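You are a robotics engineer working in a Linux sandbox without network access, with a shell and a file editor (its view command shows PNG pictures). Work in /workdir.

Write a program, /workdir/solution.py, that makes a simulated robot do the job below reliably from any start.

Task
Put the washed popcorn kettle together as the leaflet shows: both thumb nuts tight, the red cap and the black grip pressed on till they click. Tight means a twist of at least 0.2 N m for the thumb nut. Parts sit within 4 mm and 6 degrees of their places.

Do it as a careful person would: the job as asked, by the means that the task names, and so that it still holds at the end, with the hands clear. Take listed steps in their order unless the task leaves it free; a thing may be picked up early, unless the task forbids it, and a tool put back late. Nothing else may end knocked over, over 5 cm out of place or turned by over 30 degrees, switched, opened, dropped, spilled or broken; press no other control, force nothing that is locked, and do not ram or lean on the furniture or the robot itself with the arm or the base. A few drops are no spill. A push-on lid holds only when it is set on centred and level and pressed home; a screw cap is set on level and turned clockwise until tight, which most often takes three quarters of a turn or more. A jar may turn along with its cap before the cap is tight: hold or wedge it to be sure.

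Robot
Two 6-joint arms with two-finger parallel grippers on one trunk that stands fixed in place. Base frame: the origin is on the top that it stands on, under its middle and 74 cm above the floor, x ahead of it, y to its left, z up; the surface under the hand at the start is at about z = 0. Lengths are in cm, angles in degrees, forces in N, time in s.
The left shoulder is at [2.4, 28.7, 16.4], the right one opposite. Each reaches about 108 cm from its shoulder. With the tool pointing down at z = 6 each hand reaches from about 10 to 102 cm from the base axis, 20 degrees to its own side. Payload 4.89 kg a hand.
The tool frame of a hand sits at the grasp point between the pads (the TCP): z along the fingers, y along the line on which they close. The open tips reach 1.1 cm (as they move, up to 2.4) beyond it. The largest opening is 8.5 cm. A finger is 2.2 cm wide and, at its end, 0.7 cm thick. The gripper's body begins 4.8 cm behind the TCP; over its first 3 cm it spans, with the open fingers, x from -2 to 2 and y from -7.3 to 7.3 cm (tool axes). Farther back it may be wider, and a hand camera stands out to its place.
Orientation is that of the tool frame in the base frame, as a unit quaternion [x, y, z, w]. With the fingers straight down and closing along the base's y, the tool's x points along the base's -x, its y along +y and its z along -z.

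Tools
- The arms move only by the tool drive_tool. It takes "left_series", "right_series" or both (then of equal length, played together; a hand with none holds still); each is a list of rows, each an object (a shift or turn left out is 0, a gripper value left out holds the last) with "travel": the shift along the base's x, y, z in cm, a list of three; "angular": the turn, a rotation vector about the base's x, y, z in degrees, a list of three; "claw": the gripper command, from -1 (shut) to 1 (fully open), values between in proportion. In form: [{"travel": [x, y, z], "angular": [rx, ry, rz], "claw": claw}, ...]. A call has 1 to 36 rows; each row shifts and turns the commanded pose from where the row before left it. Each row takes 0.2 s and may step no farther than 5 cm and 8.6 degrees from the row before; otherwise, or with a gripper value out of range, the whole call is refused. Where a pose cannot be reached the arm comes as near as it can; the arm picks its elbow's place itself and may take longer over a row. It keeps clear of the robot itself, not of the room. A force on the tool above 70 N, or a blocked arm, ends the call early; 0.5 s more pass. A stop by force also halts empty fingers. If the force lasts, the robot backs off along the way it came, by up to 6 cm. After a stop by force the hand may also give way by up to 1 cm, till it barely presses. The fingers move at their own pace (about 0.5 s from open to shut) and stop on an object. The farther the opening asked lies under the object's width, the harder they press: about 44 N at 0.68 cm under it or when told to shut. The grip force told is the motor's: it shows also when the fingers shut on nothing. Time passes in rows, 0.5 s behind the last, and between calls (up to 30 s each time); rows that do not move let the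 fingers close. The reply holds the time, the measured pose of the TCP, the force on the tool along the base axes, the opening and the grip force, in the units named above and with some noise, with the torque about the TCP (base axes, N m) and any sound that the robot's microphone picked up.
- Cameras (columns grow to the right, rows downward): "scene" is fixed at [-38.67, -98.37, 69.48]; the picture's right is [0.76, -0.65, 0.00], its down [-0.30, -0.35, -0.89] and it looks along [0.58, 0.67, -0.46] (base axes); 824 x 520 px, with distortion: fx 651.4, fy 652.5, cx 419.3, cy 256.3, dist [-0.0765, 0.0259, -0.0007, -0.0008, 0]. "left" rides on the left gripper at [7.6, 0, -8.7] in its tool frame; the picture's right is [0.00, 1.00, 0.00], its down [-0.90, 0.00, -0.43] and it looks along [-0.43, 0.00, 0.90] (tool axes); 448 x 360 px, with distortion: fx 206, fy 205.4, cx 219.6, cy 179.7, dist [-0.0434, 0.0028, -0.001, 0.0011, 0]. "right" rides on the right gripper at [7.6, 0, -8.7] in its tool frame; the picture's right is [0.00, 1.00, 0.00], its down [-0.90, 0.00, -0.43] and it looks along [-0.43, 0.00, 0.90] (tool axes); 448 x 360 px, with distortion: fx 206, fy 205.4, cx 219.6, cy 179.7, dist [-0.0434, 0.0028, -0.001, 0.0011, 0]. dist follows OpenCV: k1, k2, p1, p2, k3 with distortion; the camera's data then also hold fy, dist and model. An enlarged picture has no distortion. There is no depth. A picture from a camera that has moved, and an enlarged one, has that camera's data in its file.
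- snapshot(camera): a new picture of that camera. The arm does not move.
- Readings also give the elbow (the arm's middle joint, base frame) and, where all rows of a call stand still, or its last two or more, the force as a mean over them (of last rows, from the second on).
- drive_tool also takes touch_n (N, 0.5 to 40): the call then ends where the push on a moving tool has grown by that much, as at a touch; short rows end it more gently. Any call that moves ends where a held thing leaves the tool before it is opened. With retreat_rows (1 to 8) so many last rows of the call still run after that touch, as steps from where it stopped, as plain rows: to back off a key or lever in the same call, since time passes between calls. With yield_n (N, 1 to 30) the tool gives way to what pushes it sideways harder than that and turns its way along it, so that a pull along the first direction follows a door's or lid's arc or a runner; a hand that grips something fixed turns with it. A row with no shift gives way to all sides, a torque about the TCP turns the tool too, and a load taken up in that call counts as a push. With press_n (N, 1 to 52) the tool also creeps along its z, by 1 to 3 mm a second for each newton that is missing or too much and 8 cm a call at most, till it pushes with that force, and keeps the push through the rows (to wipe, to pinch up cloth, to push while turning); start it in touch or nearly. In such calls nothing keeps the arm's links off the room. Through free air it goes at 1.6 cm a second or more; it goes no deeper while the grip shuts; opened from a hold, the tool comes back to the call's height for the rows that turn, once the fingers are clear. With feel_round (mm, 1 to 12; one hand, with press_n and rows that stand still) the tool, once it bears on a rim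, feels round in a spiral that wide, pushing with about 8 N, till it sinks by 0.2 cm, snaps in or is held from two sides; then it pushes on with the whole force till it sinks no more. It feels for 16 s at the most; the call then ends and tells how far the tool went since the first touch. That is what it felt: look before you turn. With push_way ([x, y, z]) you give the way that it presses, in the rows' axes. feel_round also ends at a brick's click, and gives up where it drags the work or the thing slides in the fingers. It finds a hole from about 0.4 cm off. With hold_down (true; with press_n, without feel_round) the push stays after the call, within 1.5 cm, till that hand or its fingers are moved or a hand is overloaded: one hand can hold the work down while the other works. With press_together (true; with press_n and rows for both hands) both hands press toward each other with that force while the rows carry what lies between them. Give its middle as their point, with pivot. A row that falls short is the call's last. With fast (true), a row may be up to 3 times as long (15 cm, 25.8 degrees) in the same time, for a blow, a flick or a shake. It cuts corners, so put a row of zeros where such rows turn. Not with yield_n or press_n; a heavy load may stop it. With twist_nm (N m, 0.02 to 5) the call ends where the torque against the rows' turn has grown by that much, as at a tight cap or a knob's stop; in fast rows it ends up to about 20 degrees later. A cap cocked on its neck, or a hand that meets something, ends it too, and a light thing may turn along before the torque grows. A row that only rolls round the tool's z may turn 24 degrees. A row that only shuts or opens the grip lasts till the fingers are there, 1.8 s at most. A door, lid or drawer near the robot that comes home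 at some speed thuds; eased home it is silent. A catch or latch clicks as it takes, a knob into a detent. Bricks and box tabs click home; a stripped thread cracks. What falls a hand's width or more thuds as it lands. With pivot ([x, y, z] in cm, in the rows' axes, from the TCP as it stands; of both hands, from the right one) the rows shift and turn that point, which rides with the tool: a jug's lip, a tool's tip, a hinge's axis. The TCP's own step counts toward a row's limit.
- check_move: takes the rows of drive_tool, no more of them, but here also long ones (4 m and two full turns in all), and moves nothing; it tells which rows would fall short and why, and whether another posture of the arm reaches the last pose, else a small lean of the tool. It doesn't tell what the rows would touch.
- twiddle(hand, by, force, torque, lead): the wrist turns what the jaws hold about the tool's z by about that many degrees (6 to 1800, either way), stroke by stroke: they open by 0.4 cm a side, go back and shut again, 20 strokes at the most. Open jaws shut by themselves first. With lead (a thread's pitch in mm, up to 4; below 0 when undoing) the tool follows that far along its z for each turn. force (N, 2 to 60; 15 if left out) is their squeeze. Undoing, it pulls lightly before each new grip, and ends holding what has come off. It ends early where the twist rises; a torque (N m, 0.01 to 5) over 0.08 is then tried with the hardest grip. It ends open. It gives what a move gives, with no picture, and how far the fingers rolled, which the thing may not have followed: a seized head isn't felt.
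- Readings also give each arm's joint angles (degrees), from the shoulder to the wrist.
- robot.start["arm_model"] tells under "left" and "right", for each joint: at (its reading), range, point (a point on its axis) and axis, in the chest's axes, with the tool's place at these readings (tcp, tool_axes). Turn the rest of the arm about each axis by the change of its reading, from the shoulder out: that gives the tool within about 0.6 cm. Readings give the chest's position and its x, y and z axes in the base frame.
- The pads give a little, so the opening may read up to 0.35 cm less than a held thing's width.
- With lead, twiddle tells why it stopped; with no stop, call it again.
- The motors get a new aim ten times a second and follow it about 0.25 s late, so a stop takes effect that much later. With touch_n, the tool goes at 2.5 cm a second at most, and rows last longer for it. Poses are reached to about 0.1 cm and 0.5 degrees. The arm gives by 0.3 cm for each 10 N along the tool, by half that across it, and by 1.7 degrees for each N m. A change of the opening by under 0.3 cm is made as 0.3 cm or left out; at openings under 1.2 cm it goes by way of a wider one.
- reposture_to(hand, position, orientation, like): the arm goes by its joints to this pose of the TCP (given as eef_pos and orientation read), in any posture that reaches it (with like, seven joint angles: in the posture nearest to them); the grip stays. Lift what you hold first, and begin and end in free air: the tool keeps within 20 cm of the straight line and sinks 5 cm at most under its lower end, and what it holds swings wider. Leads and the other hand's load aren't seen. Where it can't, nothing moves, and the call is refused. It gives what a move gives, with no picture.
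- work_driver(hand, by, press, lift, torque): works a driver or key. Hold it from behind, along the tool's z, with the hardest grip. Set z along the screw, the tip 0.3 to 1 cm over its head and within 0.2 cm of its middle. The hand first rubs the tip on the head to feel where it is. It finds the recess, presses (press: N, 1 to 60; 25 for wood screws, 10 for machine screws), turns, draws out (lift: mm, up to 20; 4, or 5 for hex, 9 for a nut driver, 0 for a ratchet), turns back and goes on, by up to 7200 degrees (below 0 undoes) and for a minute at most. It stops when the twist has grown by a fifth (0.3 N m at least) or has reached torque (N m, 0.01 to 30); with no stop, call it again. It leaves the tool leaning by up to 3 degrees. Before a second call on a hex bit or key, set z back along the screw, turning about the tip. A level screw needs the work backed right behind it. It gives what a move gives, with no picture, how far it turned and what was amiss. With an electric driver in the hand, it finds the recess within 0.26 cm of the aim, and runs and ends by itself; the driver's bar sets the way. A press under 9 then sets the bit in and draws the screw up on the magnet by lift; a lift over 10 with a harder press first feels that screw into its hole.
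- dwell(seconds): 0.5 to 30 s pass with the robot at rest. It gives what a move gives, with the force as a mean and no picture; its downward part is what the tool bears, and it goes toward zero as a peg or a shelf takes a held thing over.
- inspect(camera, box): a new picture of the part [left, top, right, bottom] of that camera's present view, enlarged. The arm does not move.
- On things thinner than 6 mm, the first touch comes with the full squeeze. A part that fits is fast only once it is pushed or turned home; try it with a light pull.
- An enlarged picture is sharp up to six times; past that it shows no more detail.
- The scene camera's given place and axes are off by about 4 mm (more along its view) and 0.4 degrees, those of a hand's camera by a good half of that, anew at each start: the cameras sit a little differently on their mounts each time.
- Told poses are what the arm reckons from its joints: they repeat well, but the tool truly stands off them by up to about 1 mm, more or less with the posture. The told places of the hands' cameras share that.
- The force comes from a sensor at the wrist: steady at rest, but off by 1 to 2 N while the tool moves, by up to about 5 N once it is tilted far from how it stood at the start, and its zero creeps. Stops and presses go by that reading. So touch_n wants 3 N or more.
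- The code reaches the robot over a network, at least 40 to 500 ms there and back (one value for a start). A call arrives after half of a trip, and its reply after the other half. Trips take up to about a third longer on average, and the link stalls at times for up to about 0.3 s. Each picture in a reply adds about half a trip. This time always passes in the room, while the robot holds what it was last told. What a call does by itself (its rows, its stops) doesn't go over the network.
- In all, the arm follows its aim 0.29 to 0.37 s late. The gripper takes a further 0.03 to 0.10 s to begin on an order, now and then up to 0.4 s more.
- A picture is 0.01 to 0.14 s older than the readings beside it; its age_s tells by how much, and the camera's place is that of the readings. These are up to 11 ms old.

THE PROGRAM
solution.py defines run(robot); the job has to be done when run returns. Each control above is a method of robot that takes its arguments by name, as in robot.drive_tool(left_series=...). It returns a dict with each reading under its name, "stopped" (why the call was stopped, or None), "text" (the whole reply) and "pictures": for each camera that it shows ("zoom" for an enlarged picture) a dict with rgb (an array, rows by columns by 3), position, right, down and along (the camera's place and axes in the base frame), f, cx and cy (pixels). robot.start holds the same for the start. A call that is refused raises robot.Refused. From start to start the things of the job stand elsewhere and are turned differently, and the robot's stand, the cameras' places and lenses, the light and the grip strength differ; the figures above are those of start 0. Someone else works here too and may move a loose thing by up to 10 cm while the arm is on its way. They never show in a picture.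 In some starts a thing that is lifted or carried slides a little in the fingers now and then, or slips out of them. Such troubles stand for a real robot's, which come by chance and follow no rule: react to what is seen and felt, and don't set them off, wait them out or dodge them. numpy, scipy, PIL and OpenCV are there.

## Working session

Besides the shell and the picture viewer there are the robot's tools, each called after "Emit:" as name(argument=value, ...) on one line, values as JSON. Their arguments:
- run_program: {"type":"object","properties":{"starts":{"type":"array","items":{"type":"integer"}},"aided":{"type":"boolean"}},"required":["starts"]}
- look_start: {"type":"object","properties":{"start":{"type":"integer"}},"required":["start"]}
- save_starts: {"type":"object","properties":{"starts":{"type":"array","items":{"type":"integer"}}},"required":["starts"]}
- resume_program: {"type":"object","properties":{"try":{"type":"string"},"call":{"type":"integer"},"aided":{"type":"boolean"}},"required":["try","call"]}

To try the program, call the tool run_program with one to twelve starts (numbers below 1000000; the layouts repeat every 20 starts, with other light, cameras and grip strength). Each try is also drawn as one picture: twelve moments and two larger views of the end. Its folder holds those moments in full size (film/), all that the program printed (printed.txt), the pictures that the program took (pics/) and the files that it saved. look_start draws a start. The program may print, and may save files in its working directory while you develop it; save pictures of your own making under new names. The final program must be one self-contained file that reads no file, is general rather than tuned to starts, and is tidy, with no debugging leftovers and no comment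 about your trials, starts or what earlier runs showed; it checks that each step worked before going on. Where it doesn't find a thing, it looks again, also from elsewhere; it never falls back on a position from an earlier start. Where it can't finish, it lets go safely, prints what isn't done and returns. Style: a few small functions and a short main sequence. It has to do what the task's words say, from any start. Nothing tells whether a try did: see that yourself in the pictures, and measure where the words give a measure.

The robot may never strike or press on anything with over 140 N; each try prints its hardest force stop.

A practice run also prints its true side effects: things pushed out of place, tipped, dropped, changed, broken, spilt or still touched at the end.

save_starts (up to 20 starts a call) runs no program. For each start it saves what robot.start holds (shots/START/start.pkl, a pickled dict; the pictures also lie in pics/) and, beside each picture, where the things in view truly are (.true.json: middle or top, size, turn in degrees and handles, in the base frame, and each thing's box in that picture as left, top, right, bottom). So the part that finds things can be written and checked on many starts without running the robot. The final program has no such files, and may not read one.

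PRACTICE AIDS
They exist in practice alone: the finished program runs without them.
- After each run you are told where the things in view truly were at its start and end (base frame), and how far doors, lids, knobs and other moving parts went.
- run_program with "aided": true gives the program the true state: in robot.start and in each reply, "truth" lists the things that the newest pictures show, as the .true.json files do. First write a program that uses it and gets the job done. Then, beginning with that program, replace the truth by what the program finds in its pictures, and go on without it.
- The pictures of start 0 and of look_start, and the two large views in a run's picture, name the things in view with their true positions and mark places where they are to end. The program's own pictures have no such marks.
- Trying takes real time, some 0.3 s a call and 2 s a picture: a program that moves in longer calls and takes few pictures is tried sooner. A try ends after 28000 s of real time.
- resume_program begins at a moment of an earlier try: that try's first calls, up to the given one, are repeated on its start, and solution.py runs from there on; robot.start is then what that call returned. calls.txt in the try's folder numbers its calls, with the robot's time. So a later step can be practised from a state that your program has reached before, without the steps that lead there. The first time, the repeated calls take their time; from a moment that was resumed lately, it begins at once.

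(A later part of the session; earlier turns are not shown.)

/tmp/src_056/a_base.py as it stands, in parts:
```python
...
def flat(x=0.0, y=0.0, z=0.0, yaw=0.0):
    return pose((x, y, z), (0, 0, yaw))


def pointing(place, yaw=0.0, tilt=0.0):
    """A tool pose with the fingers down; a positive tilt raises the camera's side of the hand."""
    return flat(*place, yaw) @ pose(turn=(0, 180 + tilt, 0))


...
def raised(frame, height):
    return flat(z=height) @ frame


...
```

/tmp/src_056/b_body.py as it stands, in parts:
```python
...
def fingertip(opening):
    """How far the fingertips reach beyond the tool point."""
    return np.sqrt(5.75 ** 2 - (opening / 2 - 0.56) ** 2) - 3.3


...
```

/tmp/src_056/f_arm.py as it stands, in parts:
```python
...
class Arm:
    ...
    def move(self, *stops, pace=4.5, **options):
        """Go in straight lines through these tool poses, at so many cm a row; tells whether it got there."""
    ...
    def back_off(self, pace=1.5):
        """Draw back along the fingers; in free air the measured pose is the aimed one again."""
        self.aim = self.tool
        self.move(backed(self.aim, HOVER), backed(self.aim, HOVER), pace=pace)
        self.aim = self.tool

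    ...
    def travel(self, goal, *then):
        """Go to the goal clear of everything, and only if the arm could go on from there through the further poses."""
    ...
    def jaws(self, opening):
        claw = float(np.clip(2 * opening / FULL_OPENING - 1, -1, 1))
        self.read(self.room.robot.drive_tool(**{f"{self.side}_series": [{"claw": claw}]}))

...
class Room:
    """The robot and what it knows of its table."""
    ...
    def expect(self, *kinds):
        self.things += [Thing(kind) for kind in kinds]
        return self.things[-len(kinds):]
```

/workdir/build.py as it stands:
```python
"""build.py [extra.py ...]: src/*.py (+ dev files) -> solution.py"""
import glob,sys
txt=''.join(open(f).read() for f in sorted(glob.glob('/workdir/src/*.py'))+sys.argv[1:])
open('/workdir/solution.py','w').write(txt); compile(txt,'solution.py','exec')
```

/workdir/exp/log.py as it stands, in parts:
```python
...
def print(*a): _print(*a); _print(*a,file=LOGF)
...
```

```bash
cd /workdir && sed -n 1020,1505p solution.py
```

```text
    before = pictures[0].pose
    frame, found = fit(shell_marks, pictures, shell.pose, (0.5, 0.5, 0.05, 0, 0, 1), (0.25, 0.12, 0.06, 0.03, 0.015),
                       camera_play=(0.3, 0.3, 0.3, 0.4, 0.4, 0.4, 0.5))
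    if found < 0.83:
        raise Trouble("the shell is not where it was seen")
    arm.mount = arm.mount @ inv(before) @ pictures[0].pose
    return frame


def agree_on(room, shell):
    """Find the shell anew from straight above, and bring both hands' cameras to agree on it."""
    right, left = room.arms
    for yaw in (0, 60, -60):
        overhead, shell.pose = ("right", pointing((*shell.pose[:2, 3], 36), yaw, 25)), None
        find(room, [shell], [overhead, *OVERVIEWS])
        with suppress(Trouble):
            by_left = calibrate(left, shell)
            shell.pose = calibrate(right, shell)
            left.bias = shell.pose @ inv(by_left)
            left.tool, left.aim = left.bias @ left.tool, left.bias @ left.aim
            return
    raise Trouble("the hands' cameras do not agree on the shell")


def survey(room, shell, leaflet, bar):
    """Find the wall, the shell, and then all other things."""
    for arm in room.arms:
        arm.move(raised(arm.aim, max(42 - arm.aim[2, 3], 0)))
    for arm in room.arms:
        arm.travel(arm.park)
    room.wall = table_edge(room.arms[1].picture()) + 3.5
    find(room, [shell, leaflet])
    agree_on(room, shell)
    find(room, room.things)
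    room.things.append(Thing(REST, flat(*bar.pose[:2, 3], 0, yaw_of(bar.pose))))


# ---------------------------------------------------------------- taking, carrying and setting down

HOPS = sorted((np.array([0.12 * (i + j / 2), 0.104 * j, 0]) for i in range(-2, 3) for j in range(-2, 3)), key=norm)[:19]


@dataclass
class Seat:
    """Where a thing is to rest, with the heights above that at which it meets something that it must slip over or into."""
    place: np.ndarray
    entries: tuple = ()
    guide: np.ndarray = None        # the pose of what it meets first, if that may stand off the place

    @property
    def rise(self):
        return max(self.entries, default=1) + 4

    def places(self, kind):
        return np.array([self.place @ flat(yaw=yaw) for yaw in range(0, 360, kind.period or 15)])


def holds(arm, kind):
    return max(kind.width - 0.5, kind.width / 2) < arm.opening < kind.width + 0.35


def open_for(kind):
    return kind.width + 1.6


def tip_height(kind, tools):
    """How low the fingertips come at each tool pose, open or shut on a thing of this kind."""
    corners = np.vstack([oblong(1.1, opening / 2 + 0.7, fingertip(opening)) for opening in (kind.width, open_for(kind))])
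    return (tools[:, 2, :3] @ corners.T).min(1) + tools[:, 2, 3]


def placings(arm, thing, hold, seat):
    """The poses at its seat that an arm, so holding a thing, is free to give it; best first."""
    places = seat.places(thing.kind)
    places = places[tip_height(thing.kind, places @ inv(hold)) > -0.2]
    tools = places @ inv(hold)
    cost = strain(arm, [tools, raised(tools, seat.rise), backed(tools, HOVER)], thing.kind.width + 1, [thing])
    return places[np.argsort(cost)[:np.isfinite(cost).sum()]]


def grasp_options(room, thing, frame, seat):
    """Arms and tool poses that take a thing lying at this pose and can bring it to the seat."""
    kind, tools = thing.kind, frame @ thing.kind.grasps
    at_seat = np.min([np.where(tip_height(kind, there) > 0.05, lean(there), np.inf)
                      for there in seat.places(kind)[:, None] @ kind.grasps], 0)
    fine = (tip_height(kind, tools) > 0.05) & (at_seat < 1.5) & (lean(tools) < 0.6)
    return list(islice(choices(room, tools[fine], open_for(kind), [thing], (at_seat + 0.2 * tip_height(kind, tools))[fine],
                               lambda arm, tool: len(placings(arm, thing, inv(tool) @ frame, seat))), 5))


def distance_to_others(room, thing, points):
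    """How far each point is, seen from above, from the nearest thing other than this one."""
    others = np.vstack([apply(other.pose, other.kind.cloud) for other in room.things if other is not thing and other.pose is not None])
    return cKDTree(others[:, :2]).query(points[:, :2])[0]


def open_spots(room, thing):
    """A few other spots on the table that have room for a thing; best if far from all other things and near to this one."""
    spots = grid(((26, -50), (53, 33)), 2).reshape(-1, 3)
    way, free = norm(spots - thing.pose[:3, 3], axis=1), distance_to_others(room, thing, spots)
    merit = np.where((way > 4) & (free > thing.kind.size / 2 + 1.5), np.minimum(free, 14) - 0.05 * way, 0)
    for _ in range(4):
        best = merit.argmax()
        if merit[best] > 0:
            yield spots[best]
        merit[norm(spots - spots[best], axis=1) < 10] = 0


def moves(room, thing, seat):
    """Options for taking a thing, each with where it is to go.

    First comes its seat, then a way of lying on the open table from which it can go to its seat, then any other.
    """
    kind, yaws, second_best = thing.kind, RANDOM.permutation(range(0, 360, 45)), []
    stagings = [flat(*spot, yaw) @ centred(kind, rest) for rest in kind.rests if lowest(kind, rest) < 1
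                for spot in open_spots(room, thing) for yaw in ([0] if turns_freely(kind, rest) else yaws)]
    for goal in [seat, *map(Seat, stagings)]:
        options = [(*option, goal) for option in grasp_options(room, thing, thing.pose, goal)]
        if options and (goal is seat or grasp_options(room, thing, goal.place, seat)):
            yield from options
        else:
            second_best += options
    yield from second_best


def passing_over(options, count):
    """The same options, with the first so many put last."""
    first = list(islice(options, count))
    yield from options
    yield from first


def close_on(arm, thing, tool):
    """Go in, shut the fingers on a thing and see how it lies in them; gives the picture of that.

    If a small thing is hidden from the camera there, its width alone tells that they have it.
    """
    kind = thing.kind
    if arm.move(tool, touch_n=8):
        arm.settle(tool)
        arm.jaws(0)
        picture = arm.picture(widened(thing.pose, kind.cloud, 0.4))
        frame = fit(kind.outline, [picture], thing.pose, LEVEL)[0]
        seen, found = fit(kind.outline, [picture], frame, FREE)
        if holds(arm, kind) and (found > 0.5 or kind.size < 3):
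            arm.part, arm.hold, arm.seen = thing, inv(arm.tool) @ frame, inv(arm.tool) @ (seen if found > 0.5 else frame)
            return picture
    arm.jaws(open_for(kind))
    arm.back_off()
    raise Trouble("the fingers did not get it")


def take(thing, options):
    """Pick a thing up by the first of these options that there is a way to; gives the arm and where it is to go."""
    kind, before = thing.kind, thing.pose
    arm, planned, goal = approach(options, open_for(kind))
    if not look_closely(arm, thing):
        thing.pose = None
        raise Trouble("it is not where it was seen")
    if on_table(thing):
        thing.home = thing.pose
    if norm((thing.pose - before)[:3, 2]) + abs((thing.pose - before)[2, 3]) > 0.35:
        raise Trouble("it lies otherwise than it seemed")
    alike = kind.grasps[np.isclose(kind.grasps[:, 2], (inv(before) @ planned)[2]).all(1)]
    tool = min(thing.pose @ alike, key=lambda other: norm(step_between(planned, other)))
    arm.move(backed(tool, HOVER))
    picture = close_on(arm, thing, tool)
    lifted = raised(arm.aim, 3 if on_table(thing) else 17 - thing.pose[2, 3])
    if not arm.move(lifted if arm.can_reach(lifted) else backed(arm.aim, HOVER), pace=1.5):
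        raise Trouble("it could not be lifted")
    if distance_to_others(arm.room, thing, apply(thing.pose, kind.cloud)).min() < 1.5 and is_aslant(kind, picture, thing.pose):
        raise Trouble("it was leaning on something")
    return arm, goal


def has_slid(arm):
    """Look whether the held thing has moved in the fingers, and if so note how it lies in them now."""
    kind, before = arm.part.kind, arm.tool @ arm.seen
    picture = arm.picture(widened(before, kind.cloud, 0.4))
    now, found = fit(kind.outline, [picture], before, FREE)
    if found < 0.6:
        picture = arm.picture(widened(before, kind.cloud, 3))
        starts = [arm.tool @ pose((0, 0, 1.5), (0, angle, 0)) @ flat(z=-1.5) @ arm.seen for angle in range(-20, 21, 4)]
        slid = slide(kind.outline, picture, starts, 3, 0.12, arm.tool[:3, ::2].T)
        fits = [fit(kind.outline, [picture], start, FREE) for start in (before, slid)]
        now, found = fits[int(fits[1][1] > fits[0][1] + 0.1)]
    if found < 0.6 or not holds(arm, kind):
        raise Trouble("it has slid too far in the fingers")
    moved = norm(picture.project(apply(now, kind.cloud)) - picture.project(apply(before, kind.cloud)), axis=1)
    if np.median(moved) < 0.06 * picture.pixels_per_cm(middle_of(kind, now)) and (apart(now, before) < 0.14 or found < 0.78):
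        return False
    arm.hold, arm.seen = inv(arm.tool) @ now @ inv(arm.seen) @ arm.hold, inv(arm.tool) @ now
    return True


def sink(arm, height):
    """Go straight down to a height, pushing lightly for as long as that helps; tells how far above it the tool stays."""
    for touch in (4, 6, 6, 6, 6):
        before = arm.tool[2, 3]
        if arm.move(raised(arm.aim, height - arm.aim[2, 3]), pace=0.25, touch_n=touch) or before - arm.tool[2, 3] < 0.03:
            break
    return arm.tool[2, 3] - height


def thread(arm, tool, entry, hops):
    """Get past an entry above this tool pose, hopping sideways where it is held up; gives the hop that did it."""
    held_up = not arm.move(raised(tool, entry + 0.5), touch_n=5)
    for hop in hops:
        if not holds(arm, arm.part.kind):
            break
        if held_up:
            arm.move(raised(arm.aim, 0.7))
        arm.settle(raised(shifted(tool, hop), arm.aim[2, 3] - tool[2, 3]))
        held_up = sink(arm, tool[2, 3] + max(entry - 0.7, 0.25)) > 0.12
        if not held_up:
            return hop
    return None


def lower(arm, place, seat, hops=()):
    """Lower the held thing onto the table, or through its entries till it bears on its seat; tells whether it got there."""
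    tool = place @ inv(arm.hold)
    if not seat.entries:
        arm.move(raised(tool, 0.1), pace=0.25, touch_n=5)
        return True
    aside = np.zeros(3) if seat.guide is None else (seat.guide - place)[:3, 3] * (1, 1, 0)
    for entry in seat.entries:
        hop = thread(arm, shifted(tool, aside), entry, hops)
        if hop is None:
            return False
        tool, aside = shifted(tool, hop), np.zeros(3)
    return 0.2 < sink(arm, tool[2, 3] - 0.6) < 1.6 and holds(arm, arm.part.kind)


def release(arm, place):
    thing, arm.part = arm.part, None
    thing.pose = place
    if on_table(thing):
        thing.home = place
    arm.jaws(thing.kind.width + 1)
    arm.back_off()


def hover(arm, seat):
    """Bring the held thing over its seat; gives the pose that it is to have there."""
    for place in placings(arm, arm.part, arm.hold, seat)[:4]:
        with suppress(NoWay):
            arm.travel(raised(place, seat.rise) @ inv(arm.hold), place @ inv(arm.hold))
            return place
    raise Trouble("there is no way to its seat")


def line_up(arm, seat):
    """Hover over the seat, and again whenever the thing is then seen to lie otherwise in the fingers."""
    for _ in range(5):
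        place = hover(arm, seat)
        if not has_slid(arm):
            return place
    raise Trouble("it keeps sliding in the fingers")


def set_down(arm, seat):
    """Put the held thing on its seat, feeling ever wider for it, and let go; if it slips out on the last bit, it may be there too."""
    for count in (1, 7, 19):
        place, level = line_up(arm, seat), arm.aim[2, 3]
        if lower(arm, place, seat, HOPS[:count]) or not holds(arm, arm.part.kind):
            return release(arm, seat.place)
        arm.move(raised(arm.aim, level - arm.aim[2, 3]), pace=1.5)
    raise Trouble("it does not go onto its seat")


def put_back(arm):
    """Set what a hand still holds down on a free spot.

    Failing that it is set straight down; then, or if it has dropped out, it counts as lost near the hand.
    """
    thing, height = arm.part, lowest(arm.part.kind, arm.part.home)
    lying_so = raised(centred(thing.kind, thing.home), -height if height > 1 else 0)
    spots = [shifted(lying_so, spot) for spot in open_spots(arm.room, thing)]
    for leeway, home in product((0, 1, 3), [*spots, thing.home]):
        with suppress(Trouble):
            if holds(arm, thing.kind):
                place = raised(hover(arm, Seat(raised(home, leeway))), -leeway)
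                lower(arm, place, Seat(place))
                return release(arm, home)
    if holds(arm, thing.kind):
        arm.move(raised(arm.aim, -lowest(thing.kind, arm.tool @ arm.hold)), pace=0.5, touch_n=5)
        release(arm, arm.tool @ arm.hold)
    arm.part, thing.pose, thing.home = None, None, arm.tool


def widths_for(tools, thing):
    """How wide a thing is between the fingers, at each tool pose."""
    return np.ptp(tools[:, :3, 1] @ apply(thing.pose, thing.kind.cloud).T, axis=1)


def pinch_up(room, thing):
    """Pinch a thing by feel, however it lies or leans, and lift it."""
    kind, middle = thing.kind, middle_of(thing.kind, thing.pose)
    tools = np.vstack([grasps(kind.width, max(middle[2] - below, 0.1), at=middle[:2]) for below in (0.4, 0)])
    tools = thing.pose @ kind.grasps if kind.size > 10 else tools[np.abs(widths_for(tools, thing) - kind.width) < 0.45]
    arm, tool = approach(choices(room, tools, open_for(kind), [thing], 0.2 * tip_height(kind, tools)), open_for(kind))
    if not arm.move(tool, touch_n=5):
        arm.move(backed(arm.aim, 0.2))
    arm.jaws(0)
    arm.part, arm.hold = thing, inv(arm.tool) @ thing.pose
    if not holds(arm, kind):
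        arm.jaws(open_for(kind))
    arm.back_off()


def draw_out(room, thing):
    """Nip a thing with slanted fingers, by its ends if it is long, and draw it along the table from what it lies against."""
    kind, middle, opening = thing.kind, middle_of(thing.kind, thing.pose), min(thing.kind.size + 1.6, FULL_OPENING)
    tools = np.vstack([grasps(opening - 1.6, 0.15, (-45, -30, 30, 45, 60), at=middle[:2], reach=reach) for reach in (0.5, 0)])
    tools = tools[np.abs(widths_for(tools, thing) - (opening - 1.5)) < 0.9]
    arm, tool = approach(choices(room, tools, opening, [thing]), opening)
    if not arm.move(tool, touch_n=5):
        arm.move(backed(arm.aim, 0.2))
    arm.jaws(opening - 2.8)
    arm.move(raised(arm.aim, 0.3), shifted(arm.aim, (*-8 * tool[:2, 2], 0.3)), pace=0.5, touch_n=8)
    thing.pose, thing.home = None, arm.tool
    arm.jaws(opening)
    arm.back_off()


# ---------------------------------------------------------------- the steps

def mark_on(room, thing, kind=None, at=(0, 0)):
    """The pose on the table's level of a thing, or of a feature of it, from a close look."""
    mark = Thing(kind or thing.kind, thing.pose @ flat(*at))
    if not sight(room, mark):
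        if on_table(mark):
            thing.pose = None
        raise Trouble(f"the {mark.kind.name} is not to be seen")
    return flat(*mark.pose[:2, 3], 0, yaw_of(mark.pose))


def between(left, right):
    """The level pose midway between two marks, with its y toward the first."""
    across = left[:2, 3] - right[:2, 3]
    return flat(*(left + right)[:2, 3] / 2, 0, np.degrees(np.arctan2(-across[0], across[1])))


def confirm(room, thing):
    """See that a thing sits where it was set."""
    place, picture = thing.pose, sight(room, thing)
    if not picture:
        thing.pose = None
        raise Trouble("it is not on its seat")
    twisted = thing.kind.period > 90 and abs(yaw_of(inv(place) @ thing.pose)) > 4
    if twisted or apart(thing.pose, place) > 0.35 or is_aslant(thing.kind, picture, thing.pose):
        raise Trouble("it sits askew")
    if is_snagged(thing.kind, picture, thing.pose):
        raise Trouble("it hangs on an edge")


def recover(room):
    """Empty the hands, and find again what is lost, looking first where it was last."""
    for arm in room.arms:
        if arm.part:
            put_back(arm)
    for thing in room.things:
        if thing.pose is None:
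            find(room, [thing], sorted(OVERVIEWS[:8], key=lambda view: apart(view[1], thing.home)) + OVERVIEWS[8:])


def dislodge(room, thing):
    """Get a thing away from a spot where it is hard to take, if a new search still finds it there."""
    before, thing.pose = thing.pose, None
    recover(room)
    for means in (pinch_up, draw_out):
        if apart(thing.pose, before) < 2:
            with suppress(Trouble):
                means(room, thing)
            recover(room)


def fit_on(room, thing, find_seat):
    """Bring a thing to its seat; try again after a trouble, in another way after two, and from a free spot after three."""
    room.heard, troubles = "", 0
    for _ in range(14):
        try:
            seat = find_seat() if on_table(thing) else Seat(thing.home)
            set_down(*take(thing, passing_over(moves(room, thing, seat), troubles // 2)))
            if not on_table(thing):
                return confirm(room, thing)
            troubles = 0
        except Trouble as trouble:
            print(f"{thing.kind.name}: {trouble}")
            troubles += 1
            recover(room)
        if troubles % 4 == 3 and on_table(thing):
            dislodge(room, thing)
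    raise Trouble(f"the {thing.kind.name} could not be fitted")


def screw_down(room, nut):
    """Turn a nut that sits on its stud's thread till the twist has risen; tells whether it is down and tight."""
    tools = nut.pose @ grasps(NUT.width, 0.4, tilts=(0,))
    arm, tool = approach(choices(room, tools, open_for(NUT), [nut]), open_for(NUT))
    stop = ""
    if arm.move(tool, touch_n=8):
        arm.settle(tool)
        for _ in range(5):
            reply = room.robot.twiddle(hand=arm.side, by=1800, force=15, torque=0.3, lead=10 * PITCH)
            nut.pose = raised(nut.pose, max(-PITCH * reply["fingers rolled"] / 360, NUT_HOME - nut.pose[2, 3]))
            stop = arm.read(reply) or ""
            if stop:
                break
    arm.jaws(open_for(NUT))
    arm.back_off()
    return "torque asked for" in stop and nut.pose[2, 3] < NUT_HOME + 0.25


def press_home(room, thing):
    """Press on a thing's top with shut fingertips, harder and harder; tells whether it has clicked."""
    top = apply(thing.pose, thing.kind.cloud)[:, 2].max() + fingertip(0)
    tools = np.array([pointing((*thing.pose[:2, 3], top), yaw) for yaw in range(0, 360, 30)])
    arm, tool = approach(choices(room, tools, 0, [thing]), 0)
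    arm.settle(raised(tool, 1.5))
    if sink(arm, top - 1) > 0.2:
        for force in range(16, 53, 4):
            if "snap" not in room.heard:
                arm.drive([STILL] * 8, press_n=force)
    arm.back_off(pace=0.7)
    return "snap" in room.heard


def fasten(room, thing, action):
    if not any(action(room, thing) for _ in range(3)):
        raise Trouble(f"the {thing.kind.name} could not be fastened")


def steps_for(room):
    """The things that the survey must know, and the leaflet's steps: each a part, how to find its seat, and how to fasten it."""
    shell, leaflet, pot, bar, *lids, stirrer, grip, gear = room.expect(SHELL, LEAFLET, POT, BAR, LID, LID, STIRRER, GRIP, GEAR)
    nuts, (cap, bush), spacers = room.expect(NUT, NUT), room.expect(CAP, BUSH), room.expect(SPACER, SPACER)

    def stud(at):
        return mark_on(room, shell, STUD, at)

    def shaft():
        return mark_on(room, stirrer, SHAFT)

    def lid_seat(yaw):
        off_the_bar = flat(yaw=yaw) @ flat(0.06, 0, 9.7)
        return Seat(between(*[mark_on(room, nut) for nut in nuts]) @ off_the_bar, (0.9,))

    return (shell, leaflet, bar), [
        (pot, lambda: Seat(raised(mark_on(room, shell), 2.2), (6.8, 4.8)), None),
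        (stirrer, lambda: Seat(raised(mark_on(room, pot), 2.5), (7.9, 2.3)), None),
        *[(spacer, lambda at=at: Seat(raised(stud(at), 9.0), (3.3,)), None) for spacer, at in zip(spacers, STUDS)],
        (bar, lambda: Seat(raised(between(*map(stud, STUDS)), 10.6), (4.5, 1.72), guide=shaft()), None),
        *[(nut, lambda at=at: Seat(raised(stud(at), NUT_HOME + 0.58), (0.64,)), screw_down) for nut, at in zip(nuts, STUDS)],
        *[(lid, lambda yaw=yaw: lid_seat(yaw), None) for lid, yaw in zip(lids, (0, 180))],
        (bush, lambda: Seat(raised(shaft(), 11.1), (4.0,)), None),
        (gear, lambda: Seat(raised(shaft(), 12.5), (2.6,)), None),
        (grip, lambda: Seat(raised(mark_on(room, shell, HANDLE_PEG, PEG), 6.9), (2.13,)), press_home),
        (cap, lambda: Seat(raised(shaft(), 14.25), (0.85,)), press_home)]


def stand_clear(room):
    """Set down what is still held, and take both hands away."""
    for arm in sorted(room.arms, key=lambda arm: arm.parked):
        with suppress(Trouble, room.robot.Refused):
            if arm.part:
                put_back(arm)
            arm.travel(arm.park)


def run(robot):
    room = Room(robot)
    landmarks, steps = steps_for(room)
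    try:
        survey(room, *landmarks)
        while steps:
            thing, find_seat, action = steps[0]
            fit_on(room, thing, find_seat)
            if action:
                fasten(room, thing, action)
            steps.pop(0)
        print("The kettle is put together.")
    except (Trouble, robot.Refused) as trouble:
        print(f"Stopped: {trouble}. Not done: {', '.join(step[0].kind.name for step in steps)}.")
    stand_clear(room)
```

Emit:
run_program(starts=[231,232,233,234,235,236,237,238])

```text
start 231: the program ran to its end; ended at 1426 s after 675 calls; force stops 0; side effects: none; picture: runs/057_start231/film.png
truly, at the start (base frame, cm): inner pot middle [59.0, 28.5, 4.1], turned -178.0 degrees; stirrer middle [22.0, -18.9, 6.3], turned 0.0 degrees; crossbar middle [42.8, -24.7, 1.7], turned -84.0 degrees; spacer middle [46.1, -45.6, 0.8], turned -107.0 degrees; half lid middle [8.5, 13.5, 1.5], turned -2.0 degrees; spacer middle [24.7, -30.9, 0.8], turned 104.0 degrees; half lid middle [36.6, 31.8, 1.5], turned -76.0 degrees; shaft bush middle [40.6, -43.0, 0.7], turned -11.0 degrees; drive gear middle [34.4, 45.7, 0.8], turned -83.0 degrees; thumb nut middle [22.9, -39.4, 0.8], turned -114.0 degrees; thumb nut middle [33.1, -17.0, 0.8], turned -7.0 degrees; shaft cap middle [29.8, -34.9, 0.9], turned -76.0 degrees; handle grip middle [19.1, 36.6, 1.3], turned 96.0 degrees; kettle leaflet middle [61.7, -19.8, 13.3], turned -82.0 degrees; pod stand leaflet middle [88.6, 32.0, 13.3], turned 90.0 degrees; wooden rest middle [42.8, -24.7, 0.7], turned -84.0 degrees
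truly, at the end (base frame, cm): inner pot middle [35.0, 2.9, 6.3], turned 168.0 degrees; stirrer middle [35.0, 3.0, 8.8], turned -1.0 degrees; crossbar middle [34.9, 3.0, 10.8], turned -90.0 degrees; half lid middle [39.9, 3.0, 11.2], turned 90.0 degrees; spacer middle [34.9, -7.4, 9.8], turned 30.0 degrees; half lid middle [29.9, 3.0, 11.2], turned -91.0 degrees; shaft bush middle [35.0, 3.0, 11.8], turned -9.0 degrees; drive gear middle [35.0, 3.0, 13.3], turned -1.0 degrees; thumb nut middle [34.9, -7.4, 11.8], turned 139.0 degrees; thumb nut middle [35.0, 13.4, 11.8], turned -3.0 degrees; shaft cap middle [35.0, 3.0, 15.0], turned 175.0 degrees; handle grip middle [21.9, 3.0, 10.3], turned -27.0 degrees
thumb nut: the right arm did not get there: stopped in row 6 (right hand): the held thing left the tool; the commanded pose is now the measured one
black grip: the left arm did not get there: stopped in row 5 (left hand): the held thing left the tool; the commanded pose is now the measured one
The kettle is put together.

start 232: the program ran to its end; ended at 1232 s after 615 calls; force stops 0; side effects: none; picture: runs/057_start232/film.png
truly, at the start (base frame, cm): inner pot middle [56.6, 25.3, 4.1], turned -22.0 degrees; stirrer middle [19.4, -20.2, 6.3], turned 137.0 degrees; crossbar middle [44.8, -22.7, 1.7], turned -85.0 degrees; spacer middle [46.9, 2.1, 0.8], turned -106.0 degrees; half lid middle [11.8, 27.8, 1.5], turned -137.0 degrees; spacer middle [36.4, -19.6, 0.8], turned -103.0 degrees; half lid middle [36.7, 26.5, 1.5], turned -76.0 degrees; shaft bush middle [37.2, -28.9, 0.7], turned -167.0 degrees; drive gear middle [20.4, 47.3, 0.8], turned -150.0 degrees; thumb nut middle [30.4, -40.7, 0.8], turned 173.0 degrees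; thumb nut middle [30.9, -35.4, 0.8], turned 139.0 degrees; handle grip middle [37.7, 44.8, 1.3], turned 61.0 degrees; kettle leaflet middle [63.2, -24.4, 13.3], turned -92.0 degrees; wooden rest middle [44.8, -22.7, 0.7], turned -85.0 degrees; kettle shell middle [32.2, 3.0, 6.2], turned -90.0 degrees; decaf pod carton middle [85.5, -19.0, 5.0], turned 95.0 degrees
truly, at the end (base frame, cm): inner pot middle [35.0, 2.9, 6.3], turned 8.0 degrees; stirrer middle [35.0, 2.9, 8.8], turned -180.0 degrees; crossbar middle [35.0, 3.0, 10.8], turned -90.0 degrees; half lid middle [40.0, 3.0, 11.2], turned 90.0 degrees; half lid middle [30.0, 3.0, 11.2], turned -90.0 degrees; drive gear middle [35.0, 2.9, 13.3], turned -180.0 degrees; thumb nut middle [35.0, -7.4, 11.8], turned 75.0 degrees; thumb nut middle [35.0, 13.4, 11.8], turned 28.0 degrees; shaft cap middle [35.0, 2.9, 15.0], turned 98.0 degrees; handle grip middle [22.0, 3.0, 10.3], turned 88.0 degrees
half lid: the left arm did not get there: stopped in row 6 (left hand): the held thing left the tool; the commanded pose is now the measured one
The kettle is put together.

start 233: the program ran to its end; ended at 1259 s after 627 calls; force stops 0; side effects: none; picture: runs/057_start233/film.png
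truly, at the start (base frame, cm): inner pot middle [62.8, 13.2, 4.1], turned 111.0 degrees; stirrer middle [29.2, -31.1, 6.3], turned -75.0 degrees; crossbar middle [45.5, -34.0, 1.7], turned -90.0 degrees; spacer middle [37.9, -57.7, 0.8], turned -49.0 degrees; half lid middle [10.0, 17.2, 1.5], turned 79.0 degrees; spacer middle [27.5, -43.7, 0.8], turned -39.0 degrees; half lid middle [34.8, 16.9, 1.5], turned -57.0 degrees; shaft bush middle [14.0, -48.5, 0.7], turned 65.0 degrees; drive gear middle [41.7, 32.0, 0.8], turned 136.0 degrees; thumb nut middle [12.3, -16.1, 0.8], turned -18.0 degrees; thumb nut middle [45.2, -54.5, 0.8], turned 155.0 degrees; shaft cap middle [21.4, -49.5, 0.9], turned -13.0 degrees; handle grip middle [20.3, 23.3, 1.3], turned -6.0 degrees; pod stand leaflet middle [88.6, 22.0, 13.3], turned 90.0 degrees; kettle shell middle [32.2, -7.0, 6.2], turned -90.0 degrees
truly, at the end (base frame, cm): inner pot middle [35.0, -7.1, 6.3], turned 127.0 degrees; stirrer middle [35.0, -7.1, 8.8], turned 180.0 degrees; crossbar middle [35.0, -7.0, 10.8], turned 90.0 degrees; half lid middle [30.0, -7.1, 11.2], turned -90.0 degrees; spacer middle [34.9, -17.5, 9.8], turned -128.0 degrees; half lid middle [39.9, -7.2, 11.2], turned 89.0 degrees; drive gear middle [35.0, -7.1, 13.3], turned 90.0 degrees; thumb nut middle [34.9, -17.4, 11.8], turned -87.0 degrees; shaft cap middle [35.0, -7.1, 15.0], turned -88.0 degrees; handle grip middle [21.9, -7.0, 10.3], turned 49.0 degrees
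spacer: the fingers did not get it
spacer: it is not where it was seen
thumb nut: it could not be lifted
The kettle is put together.

start 234: the program ran to its end; ended at 1544 s after 801 calls; force stops 0; side effects: none; picture: runs/057_start234/film.png
truly, at the start (base frame, cm): inner pot middle [49.9, 8.7, 4.1], turned -83.0 degrees; stirrer middle [26.2, -31.2, 6.3], turned 87.0 degrees; crossbar middle [43.4, -32.9, 1.7], turned -89.0 degrees; half lid middle [10.3, 26.6, 1.5], turned -102.0 degrees; spacer middle [26.5, -53.3, 0.8], turned 118.0 degrees; half lid middle [23.5, 20.4, 1.5], turned -80.0 degrees; shaft bush middle [25.5, -44.9, 0.7], turned 0.0 degrees; drive gear middle [31.6, 36.1, 0.8], turned 98.0 degrees; thumb nut middle [32.6, -47.4, 0.8], turned 146.0 degrees; thumb nut middle [9.0, -14.5, 0.8], turned -143.0 degrees; shaft cap middle [31.2, -42.8, 0.9], turned 79.0 degrees; handle grip middle [48.2, 29.1, 1.3], turned 7.0 degrees; pod stand leaflet middle [83.6, 22.0, 13.3], turned 90.0 degrees; kettle shell middle [27.2, -7.0, 6.2], turned -90.0 degrees
truly, at the end (base frame, cm): inner pot middle [30.0, -7.0, 6.3], turned -113.0 degrees; stirrer middle [30.0, -6.9, 8.8], turned -1.0 degrees; crossbar middle [29.9, -7.0, 10.8], turned 90.0 degrees; spacer middle [30.0, -17.4, 9.8], turned -176.0 degrees; half lid middle [25.0, -7.0, 11.2], turned -90.0 degrees; half lid middle [34.8, -7.1, 11.2], turned 89.0 degrees; drive gear middle [30.0, -7.0, 13.3], turned 179.0 degrees; thumb nut middle [30.0, 3.4, 11.8], turned 7.0 degrees; thumb nut middle [29.9, -17.4, 11.8], turned 150.0 degrees; shaft cap middle [30.0, -6.9, 15.0], turned -16.0 degrees; handle grip middle [17.0, -7.0, 10.3], turned 34.0 degrees
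black grip: it does not go onto its seat
The kettle is put together.

start 235: the program ran to its end; ended at 1397 s after 725 calls; force stops 0; side effects: none; picture: runs/057_start235/film.png
truly, at the start (base frame, cm): inner pot middle [51.5, 27.2, 4.1], turned -155.0 degrees; stirrer middle [30.6, -25.8, 6.3], turned -85.0 degrees; crossbar middle [47.0, -24.3, 1.7], turned -85.0 degrees; spacer middle [36.7, -47.6, 0.8], turned 105.0 degrees; half lid middle [24.0, 32.4, 1.5], turned 100.0 degrees; spacer middle [8.1, -6.5, 0.8], turned 89.0 degrees; half lid middle [10.2, 22.5, 1.5], turned -109.0 degrees; shaft bush middle [40.5, -36.8, 0.7], turned -31.0 degrees; drive gear middle [44.7, 43.6, 0.8], turned 93.0 degrees; thumb nut middle [15.2, -33.5, 0.8], turned -155.0 degrees; thumb nut middle [33.9, -38.3, 0.8], turned 34.0 degrees; shaft cap middle [5.8, -19.1, 0.9], turned 171.0 degrees; handle grip middle [27.6, 54.3, 1.3], turned -104.0 degrees; kettle leaflet middle [63.8, -26.7, 13.3], turned -90.0 degrees; wooden rest middle [47.0, -24.3, 0.7], turned -85.0 degrees; decaf pod carton middle [85.5, -19.0, 5.0], turned 95.0 degrees
truly, at the end (base frame, cm): inner pot middle [35.0, 2.9, 6.3], turned -110.0 degrees; stirrer middle [35.0, 2.9, 8.8], turned -90.0 degrees; crossbar middle [34.9, 3.0, 10.8], turned -90.0 degrees; half lid middle [30.0, 2.9, 11.2], turned -90.0 degrees; spacer middle [34.8, -7.4, 9.8], turned 45.0 degrees; half lid middle [39.9, 2.9, 11.2], turned 90.0 degrees; shaft bush middle [34.9, 2.9, 11.8], turned -9.0 degrees; drive gear middle [35.0, 2.9, 13.3], turned 90.0 degrees; thumb nut middle [34.8, -7.4, 11.8], turned 48.0 degrees; thumb nut middle [35.0, 13.4, 11.8], turned -78.0 degrees; shaft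 cap middle [35.0, 2.9, 15.0], turned 81.0 degrees; handle grip middle [21.9, 3.1, 10.3], turned -113.0 degrees
shaft bush: it could not be lifted
The kettle is put together.

start 236: the program ran to its end; ended at 1381 s after 659 calls; force stops 0; side effects: none; picture: runs/057_start236/film.png
truly, at the start (base frame, cm): inner pot middle [50.9, 29.6, 4.1], turned -98.0 degrees; stirrer middle [31.1, -22.8, 6.3], turned 64.0 degrees; crossbar middle [45.5, -24.0, 1.7], turned -90.0 degrees; spacer middle [6.9, -22.7, 0.8], turned -30.0 degrees; half lid middle [9.4, 15.3, 1.5], turned 35.0 degrees; spacer middle [42.6, -39.6, 0.8], turned 40.0 degrees; half lid middle [32.3, 26.3, 1.5], turned -84.0 degrees; shaft bush middle [36.4, -41.4, 0.7], turned 170.0 degrees; drive gear middle [22.7, 44.7, 0.8], turned -16.0 degrees; thumb nut middle [50.6, -42.3, 0.8], turned 136.0 degrees; thumb nut middle [49.7, -49.5, 0.8], turned 130.0 degrees; shaft cap middle [10.4, -14.5, 0.9], turned 4.0 degrees; handle grip middle [32.3, 40.7, 1.3], turned 165.0 degrees; kettle leaflet middle [64.2, -25.0, 13.3], turned -88.0 degrees; wooden rest middle [45.5, -24.0, 0.7], turned -90.0 degrees; kettle shell middle [32.2, 3.0, 6.2], turned -90.0 degrees
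truly, at the end (base frame, cm): inner pot middle [35.0, 2.9, 6.3], turned -113.0 degrees; stirrer middle [35.0, 2.9, 8.8], turned 90.0 degrees; crossbar middle [35.0, 3.0, 10.8], turned -90.0 degrees; half lid middle [39.9, 2.8, 11.2], turned 90.0 degrees; half lid middle [30.0, 3.0, 11.2], turned -91.0 degrees; drive gear middle [35.0, 2.9, 13.3], turned 0.0 degrees; thumb nut middle [34.9, -7.4, 11.8], turned 142.0 degrees; thumb nut middle [35.0, 13.4, 11.8], turned -152.0 degrees; shaft cap middle [35.0, 2.9, 15.0], turned 49.0 degrees; handle grip middle [22.0, 3.0, 10.3], turned 61.0 degrees
shaft bush: the fingers did not get it
shaft bush: it is not where it was seen
The kettle is put together.

start 237: the program ran to its end; ended at 1458 s after 685 calls; force stops 0; side effects: none; picture: runs/057_start237/film.png
truly, at the start (base frame, cm): inner pot middle [47.6, 31.3, 4.1], turned -13.0 degrees; stirrer middle [26.1, -20.1, 6.3], turned -33.0 degrees; crossbar middle [45.5, -24.0, 1.7], turned -90.0 degrees; spacer middle [38.8, -25.7, 0.8], turned -179.0 degrees; half lid middle [8.3, 17.5, 1.5], turned 159.0 degrees; spacer middle [37.4, -40.3, 0.8], turned -51.0 degrees; half lid middle [30.4, 28.1, 1.5], turned -69.0 degrees; shaft bush middle [8.1, -0.1, 0.7], turned 141.0 degrees; drive gear middle [18.7, 41.7, 0.8], turned 81.0 degrees; thumb nut middle [27.4, -38.2, 0.8], turned -137.0 degrees; shaft cap middle [32.9, -39.4, 0.9], turned -31.0 degrees; handle grip middle [37.2, 52.1, 1.3], turned -86.0 degrees; kettle leaflet middle [63.9, -24.0, 13.3], turned -90.0 degrees; wooden rest middle [45.5, -24.0, 0.7], turned -90.0 degrees; kettle shell middle [32.2, 3.0, 6.2], turned -90.0 degrees; decaf pod carton middle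 [85.5, -19.0, 5.0], turned 95.0 degrees
truly, at the end (base frame, cm): inner pot middle [35.0, 2.9, 6.3], turned -12.0 degrees; stirrer middle [35.1, 3.0, 8.8], turned 0.0 degrees; crossbar middle [35.0, 2.9, 10.8], turned -90.0 degrees; spacer middle [34.9, -7.5, 9.8], turned -82.0 degrees; half lid middle [40.0, 3.0, 11.2], turned 90.0 degrees; spacer middle [35.0, 13.3, 9.8], turned -141.0 degrees; half lid middle [30.0, 3.0, 11.2], turned -91.0 degrees; drive gear middle [35.1, 3.0, 13.3], turned 180.0 degrees; thumb nut middle [35.0, 13.4, 11.8], turned 125.0 degrees; thumb nut middle [34.9, -7.4, 11.8], turned 136.0 degrees; shaft cap middle [35.1, 3.0, 15.0], turned -105.0 degrees; handle grip middle [22.0, 3.0, 10.3], turned 75.0 degrees
thumb nut: the right arm did not get there: stopped in row 23 (right hand): the held thing left the tool; the commanded pose is now the measured one
shaft bush: the left arm did not get there: stopped in row 6 (left hand): the held thing left the tool; the commanded pose is now the measured one
The kettle is put together.

start 238: the program ran to its end; ended at 1414 s after 646 calls; force stops 0; side effects: none; picture: runs/057_start238/film.png
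truly, at the start (base frame, cm): inner pot middle [48.9, 24.6, 4.1], turned -2.0 degrees; stirrer middle [24.1, -23.3, 6.3], turned 81.0 degrees; crossbar middle [46.9, -25.1, 1.7], turned -83.0 degrees; spacer middle [37.5, -21.6, 0.8], turned -114.0 degrees; half lid middle [14.9, 23.4, 1.5], turned -175.0 degrees; spacer middle [38.8, -15.8, 0.8], turned 163.0 degrees; half lid middle [30.3, 26.3, 1.5], turned -105.0 degrees; shaft bush middle [37.2, -41.1, 0.7], turned -92.0 degrees; thumb nut middle [38.4, -45.7, 0.8], turned -12.0 degrees; thumb nut middle [25.9, -36.9, 0.8], turned 147.0 degrees; handle grip middle [47.0, 50.3, 1.3], turned -72.0 degrees; kettle leaflet middle [63.0, -25.4, 13.3], turned -89.0 degrees; wooden rest middle [46.9, -25.1, 0.7], turned -83.0 degrees; kettle shell middle [32.2, 3.0, 6.2], turned -90.0 degrees; pod stand leaflet middle [88.6, 32.0, 13.3], turned 90.0 degrees; decaf pod carton middle [85.5, -19.0, 5.0], turned 95.0 degrees
truly, at the end (base frame, cm): inner pot middle [35.0, 3.0, 6.3], turned 11.0 degrees; stirrer middle [35.0, 3.0, 8.8], turned 89.0 degrees; crossbar middle [35.0, 3.0, 10.8], turned 90.0 degrees; spacer middle [35.0, 13.4, 9.8], turned -53.0 degrees; half lid middle [39.9, 2.9, 11.2], turned 89.0 degrees; spacer middle [34.9, -7.4, 9.8], turned -135.0 degrees; half lid middle [30.0, 3.0, 11.2], turned -90.0 degrees; shaft bush middle [35.0, 3.0, 11.8], turned -168.0 degrees; drive gear middle [35.0, 3.0, 13.3], turned -1.0 degrees; thumb nut middle [35.0, 13.4, 11.8], turned -110.0 degrees; thumb nut middle [34.9, -7.4, 11.8], turned 42.0 degrees; shaft cap middle [35.0, 3.0, 15.0], turned 174.0 degrees; handle grip middle [22.0, 3.0, 10.3], turned 90.0 degrees
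red cap: the fingers did not get it
red cap: it is not where it was seen
The kettle is put together.
```

View /workdir/runs/057_start231/film.png

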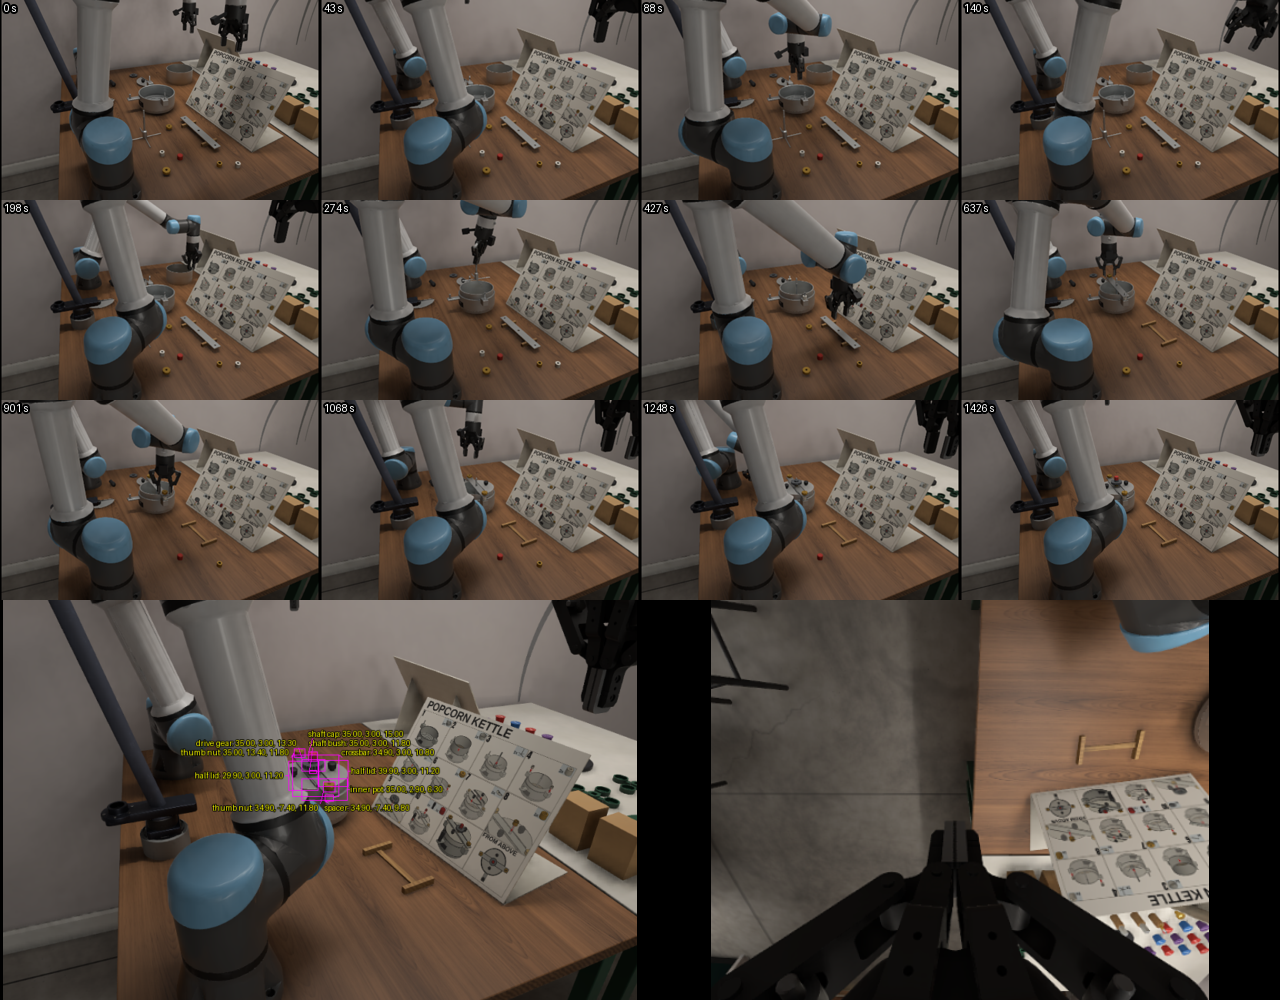

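View /workdir/runs/057_start233/film.png

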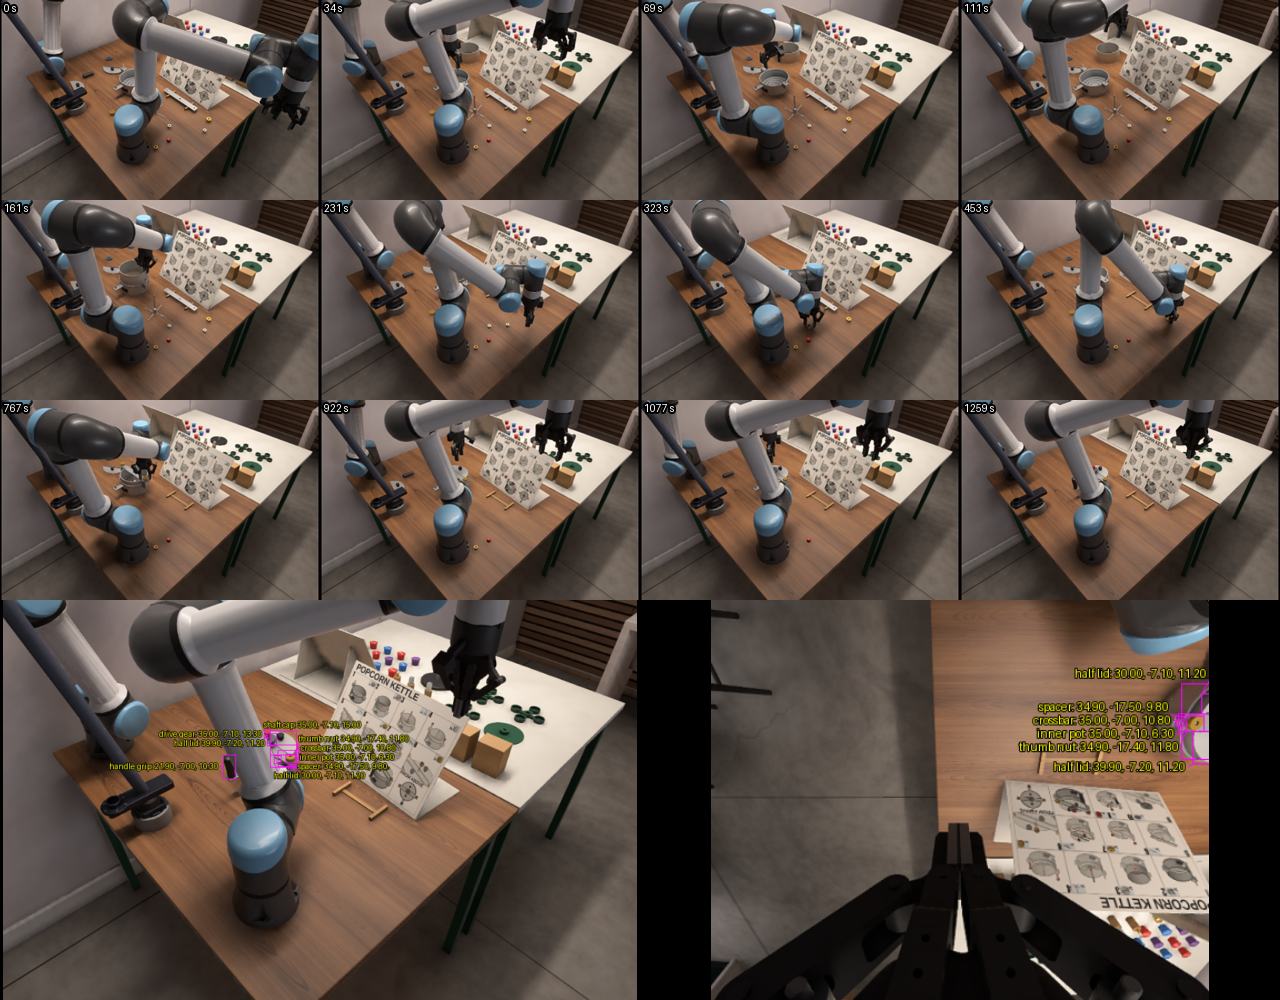

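```bash
cd /workdir && cat exp/r212.py && ls runs | tail -25 && tail -12 runs/056_start219/calls.txt | cut -c1-200 && cat runs/056_start219/printed.txt && ls runs/056_start219
```

```text
np.set_printoptions(suppress=True,linewidth=200,precision=3)
def run(robot):
    print('heard',robot.start.get('heard'))
    robot.start=dict(robot.start,pictures={a:robot.snapshot(camera=a)['pictures'][a] for a in ('left','right')})
    robot.start.update({k:v for k,v in robot.dwell(seconds=0.5).items() if k!='pictures'})
    room=Room(robot); room.wall=66; a=min(room.arms,key=lambda a:a.tool[2,3])
    def truth(tag):
        d=robot.dwell(seconds=0.5); print(tag,d[a.side+'_eef_pos'],d[a.side+'_force'],d[a.side+'_width'],'heard',room.heard)
        for u in {u['name']:u for c in ('scene','left','right') for u in robot.snapshot(camera=c)['truth']}.values():
            if u['name'] in('shaft cap','stirrer','drive gear'): print('    ',u['name'],u['centre'])
    truth('start'); T=a.tool
    a.move(raised(T,3)); truth('off')
    a.jaws(3.6); G=pointing((*T[:2,3],14.6+fingertip(2)),yaw_of(T)+180); a.move(G,pace=1); truth('round'); a.jaws(0); truth('shut')
    for dz in (.8,):
        a.move(raised(G,dz),pace=.1); truth('pull %s'%dz)
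    a.move(G,pace=.1,touch_n=5); a.jaws(3.6); a.move(raised(T,3)); truth('off'); a.jaws(0); sink(a,T[2,3]-1)
    for f in (16,30): a.drive([STILL]*8,press_n=f); truth('press')
    a.back_off(); truth('end')
054_start214
055_start206
055_start211
055_start213
055_start214
056_start219
056_start220
056_start221
056_start222
056_start223
056_start224
056_start225
056_start226
056_start227
056_start228
056_start229
056_start230
057_start231
057_start232
057_start233
057_start234
057_start235
057_start236
057_start237
057_start238
656 1299.1 s drive_tool
657 1301.5 s drive_tool
658 1302.8 s drive_tool
659 1305.2 s drive_tool
660 1307.7 s drive_tool
661 1310.1 s drive_tool
662 1312.5 s drive_tool
663 1315.5 s drive_tool
664 1315.9 s check_move
665 1322.9 s drive_tool
666 1323.2 s check_move
667 1324.3 s drive_tool
drive gear: the fingers did not get it
drive gear: it is not where it was seen
black grip: it sits askew
The kettle is put together.
calls.txt
film
film.png
pics
printed.txt
solution.py
```

```bash
cd /workdir && tail -2 runs/057_start233/calls.txt && cat > exp/r219.py <<'EOF'
np.set_printoptions(suppress=True,linewidth=200,precision=3)
def run(robot):
    robot.start=dict(robot.start,pictures={a:robot.snapshot(camera=a)['pictures'][a] for a in ('left','right')})
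    robot.start.update({k:v for k,v in robot.dwell(seconds=0.5).items() if k!='pictures'})
    room=Room(robot); room.wall=57; a=room.arms[1]
    def seen():
        return {(u['name'],tuple(np.round(u['centre'],2))) for c in ('scene','left','right') for u in robot.snapshot(camera=c)['truth']}
    def truth(tag,names=None):
        d=robot.dwell(seconds=0.5); print(tag,d[a.side+'_eef_pos'],d[a.side+'_force'],d[a.side+'_width'],'heard',room.heard)
        s=seen()
        for n,c in sorted(s):
            if (names is None and c[0]<50) or (names and n in names): print('    ',n,np.array(c))
        return dict(s)
    cap=dict(seen())['shaft cap']
    shell,=room.expect(SHELL); shell.pose=flat(cap[0],cap[1])
    a.jaws(8)
    for p,yaw,tilt in (((cap[0],cap[1]+22,20),-90,55),((cap[0],cap[1]+22,20),90,-30),((cap[0]-13,cap[1],24),0,0)):
        try: a.travel(pointing(p,yaw,tilt))
        except Trouble as e: print(e); continue
        t=truth('look')
    g=t['handle grip']; N=('handle grip','kettle shell','shaft cap')
    G=pointing((g[0],g[1],11.8+fingertip(2.7)),0)
    a.jaws(4.5); a.move(G,pace=1,touch_n=5); a.jaws(0); truth('shut',N)
    for dz in (.2,.5):
        a.move(raised(G,dz),pace=.1); truth('pull %s'%dz,N)
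    a.move(G,pace=.1,touch_n=5); a.jaws(4.5); a.back_off(); truth('end',N)
EOF
python3 build.py exp/r219.py && md5sum solution.py
```

```text
626 1257.8 s check_move
627 1258.8 s drive_tool
bb38ddc819621475daf437c60494b707  solution.py
```

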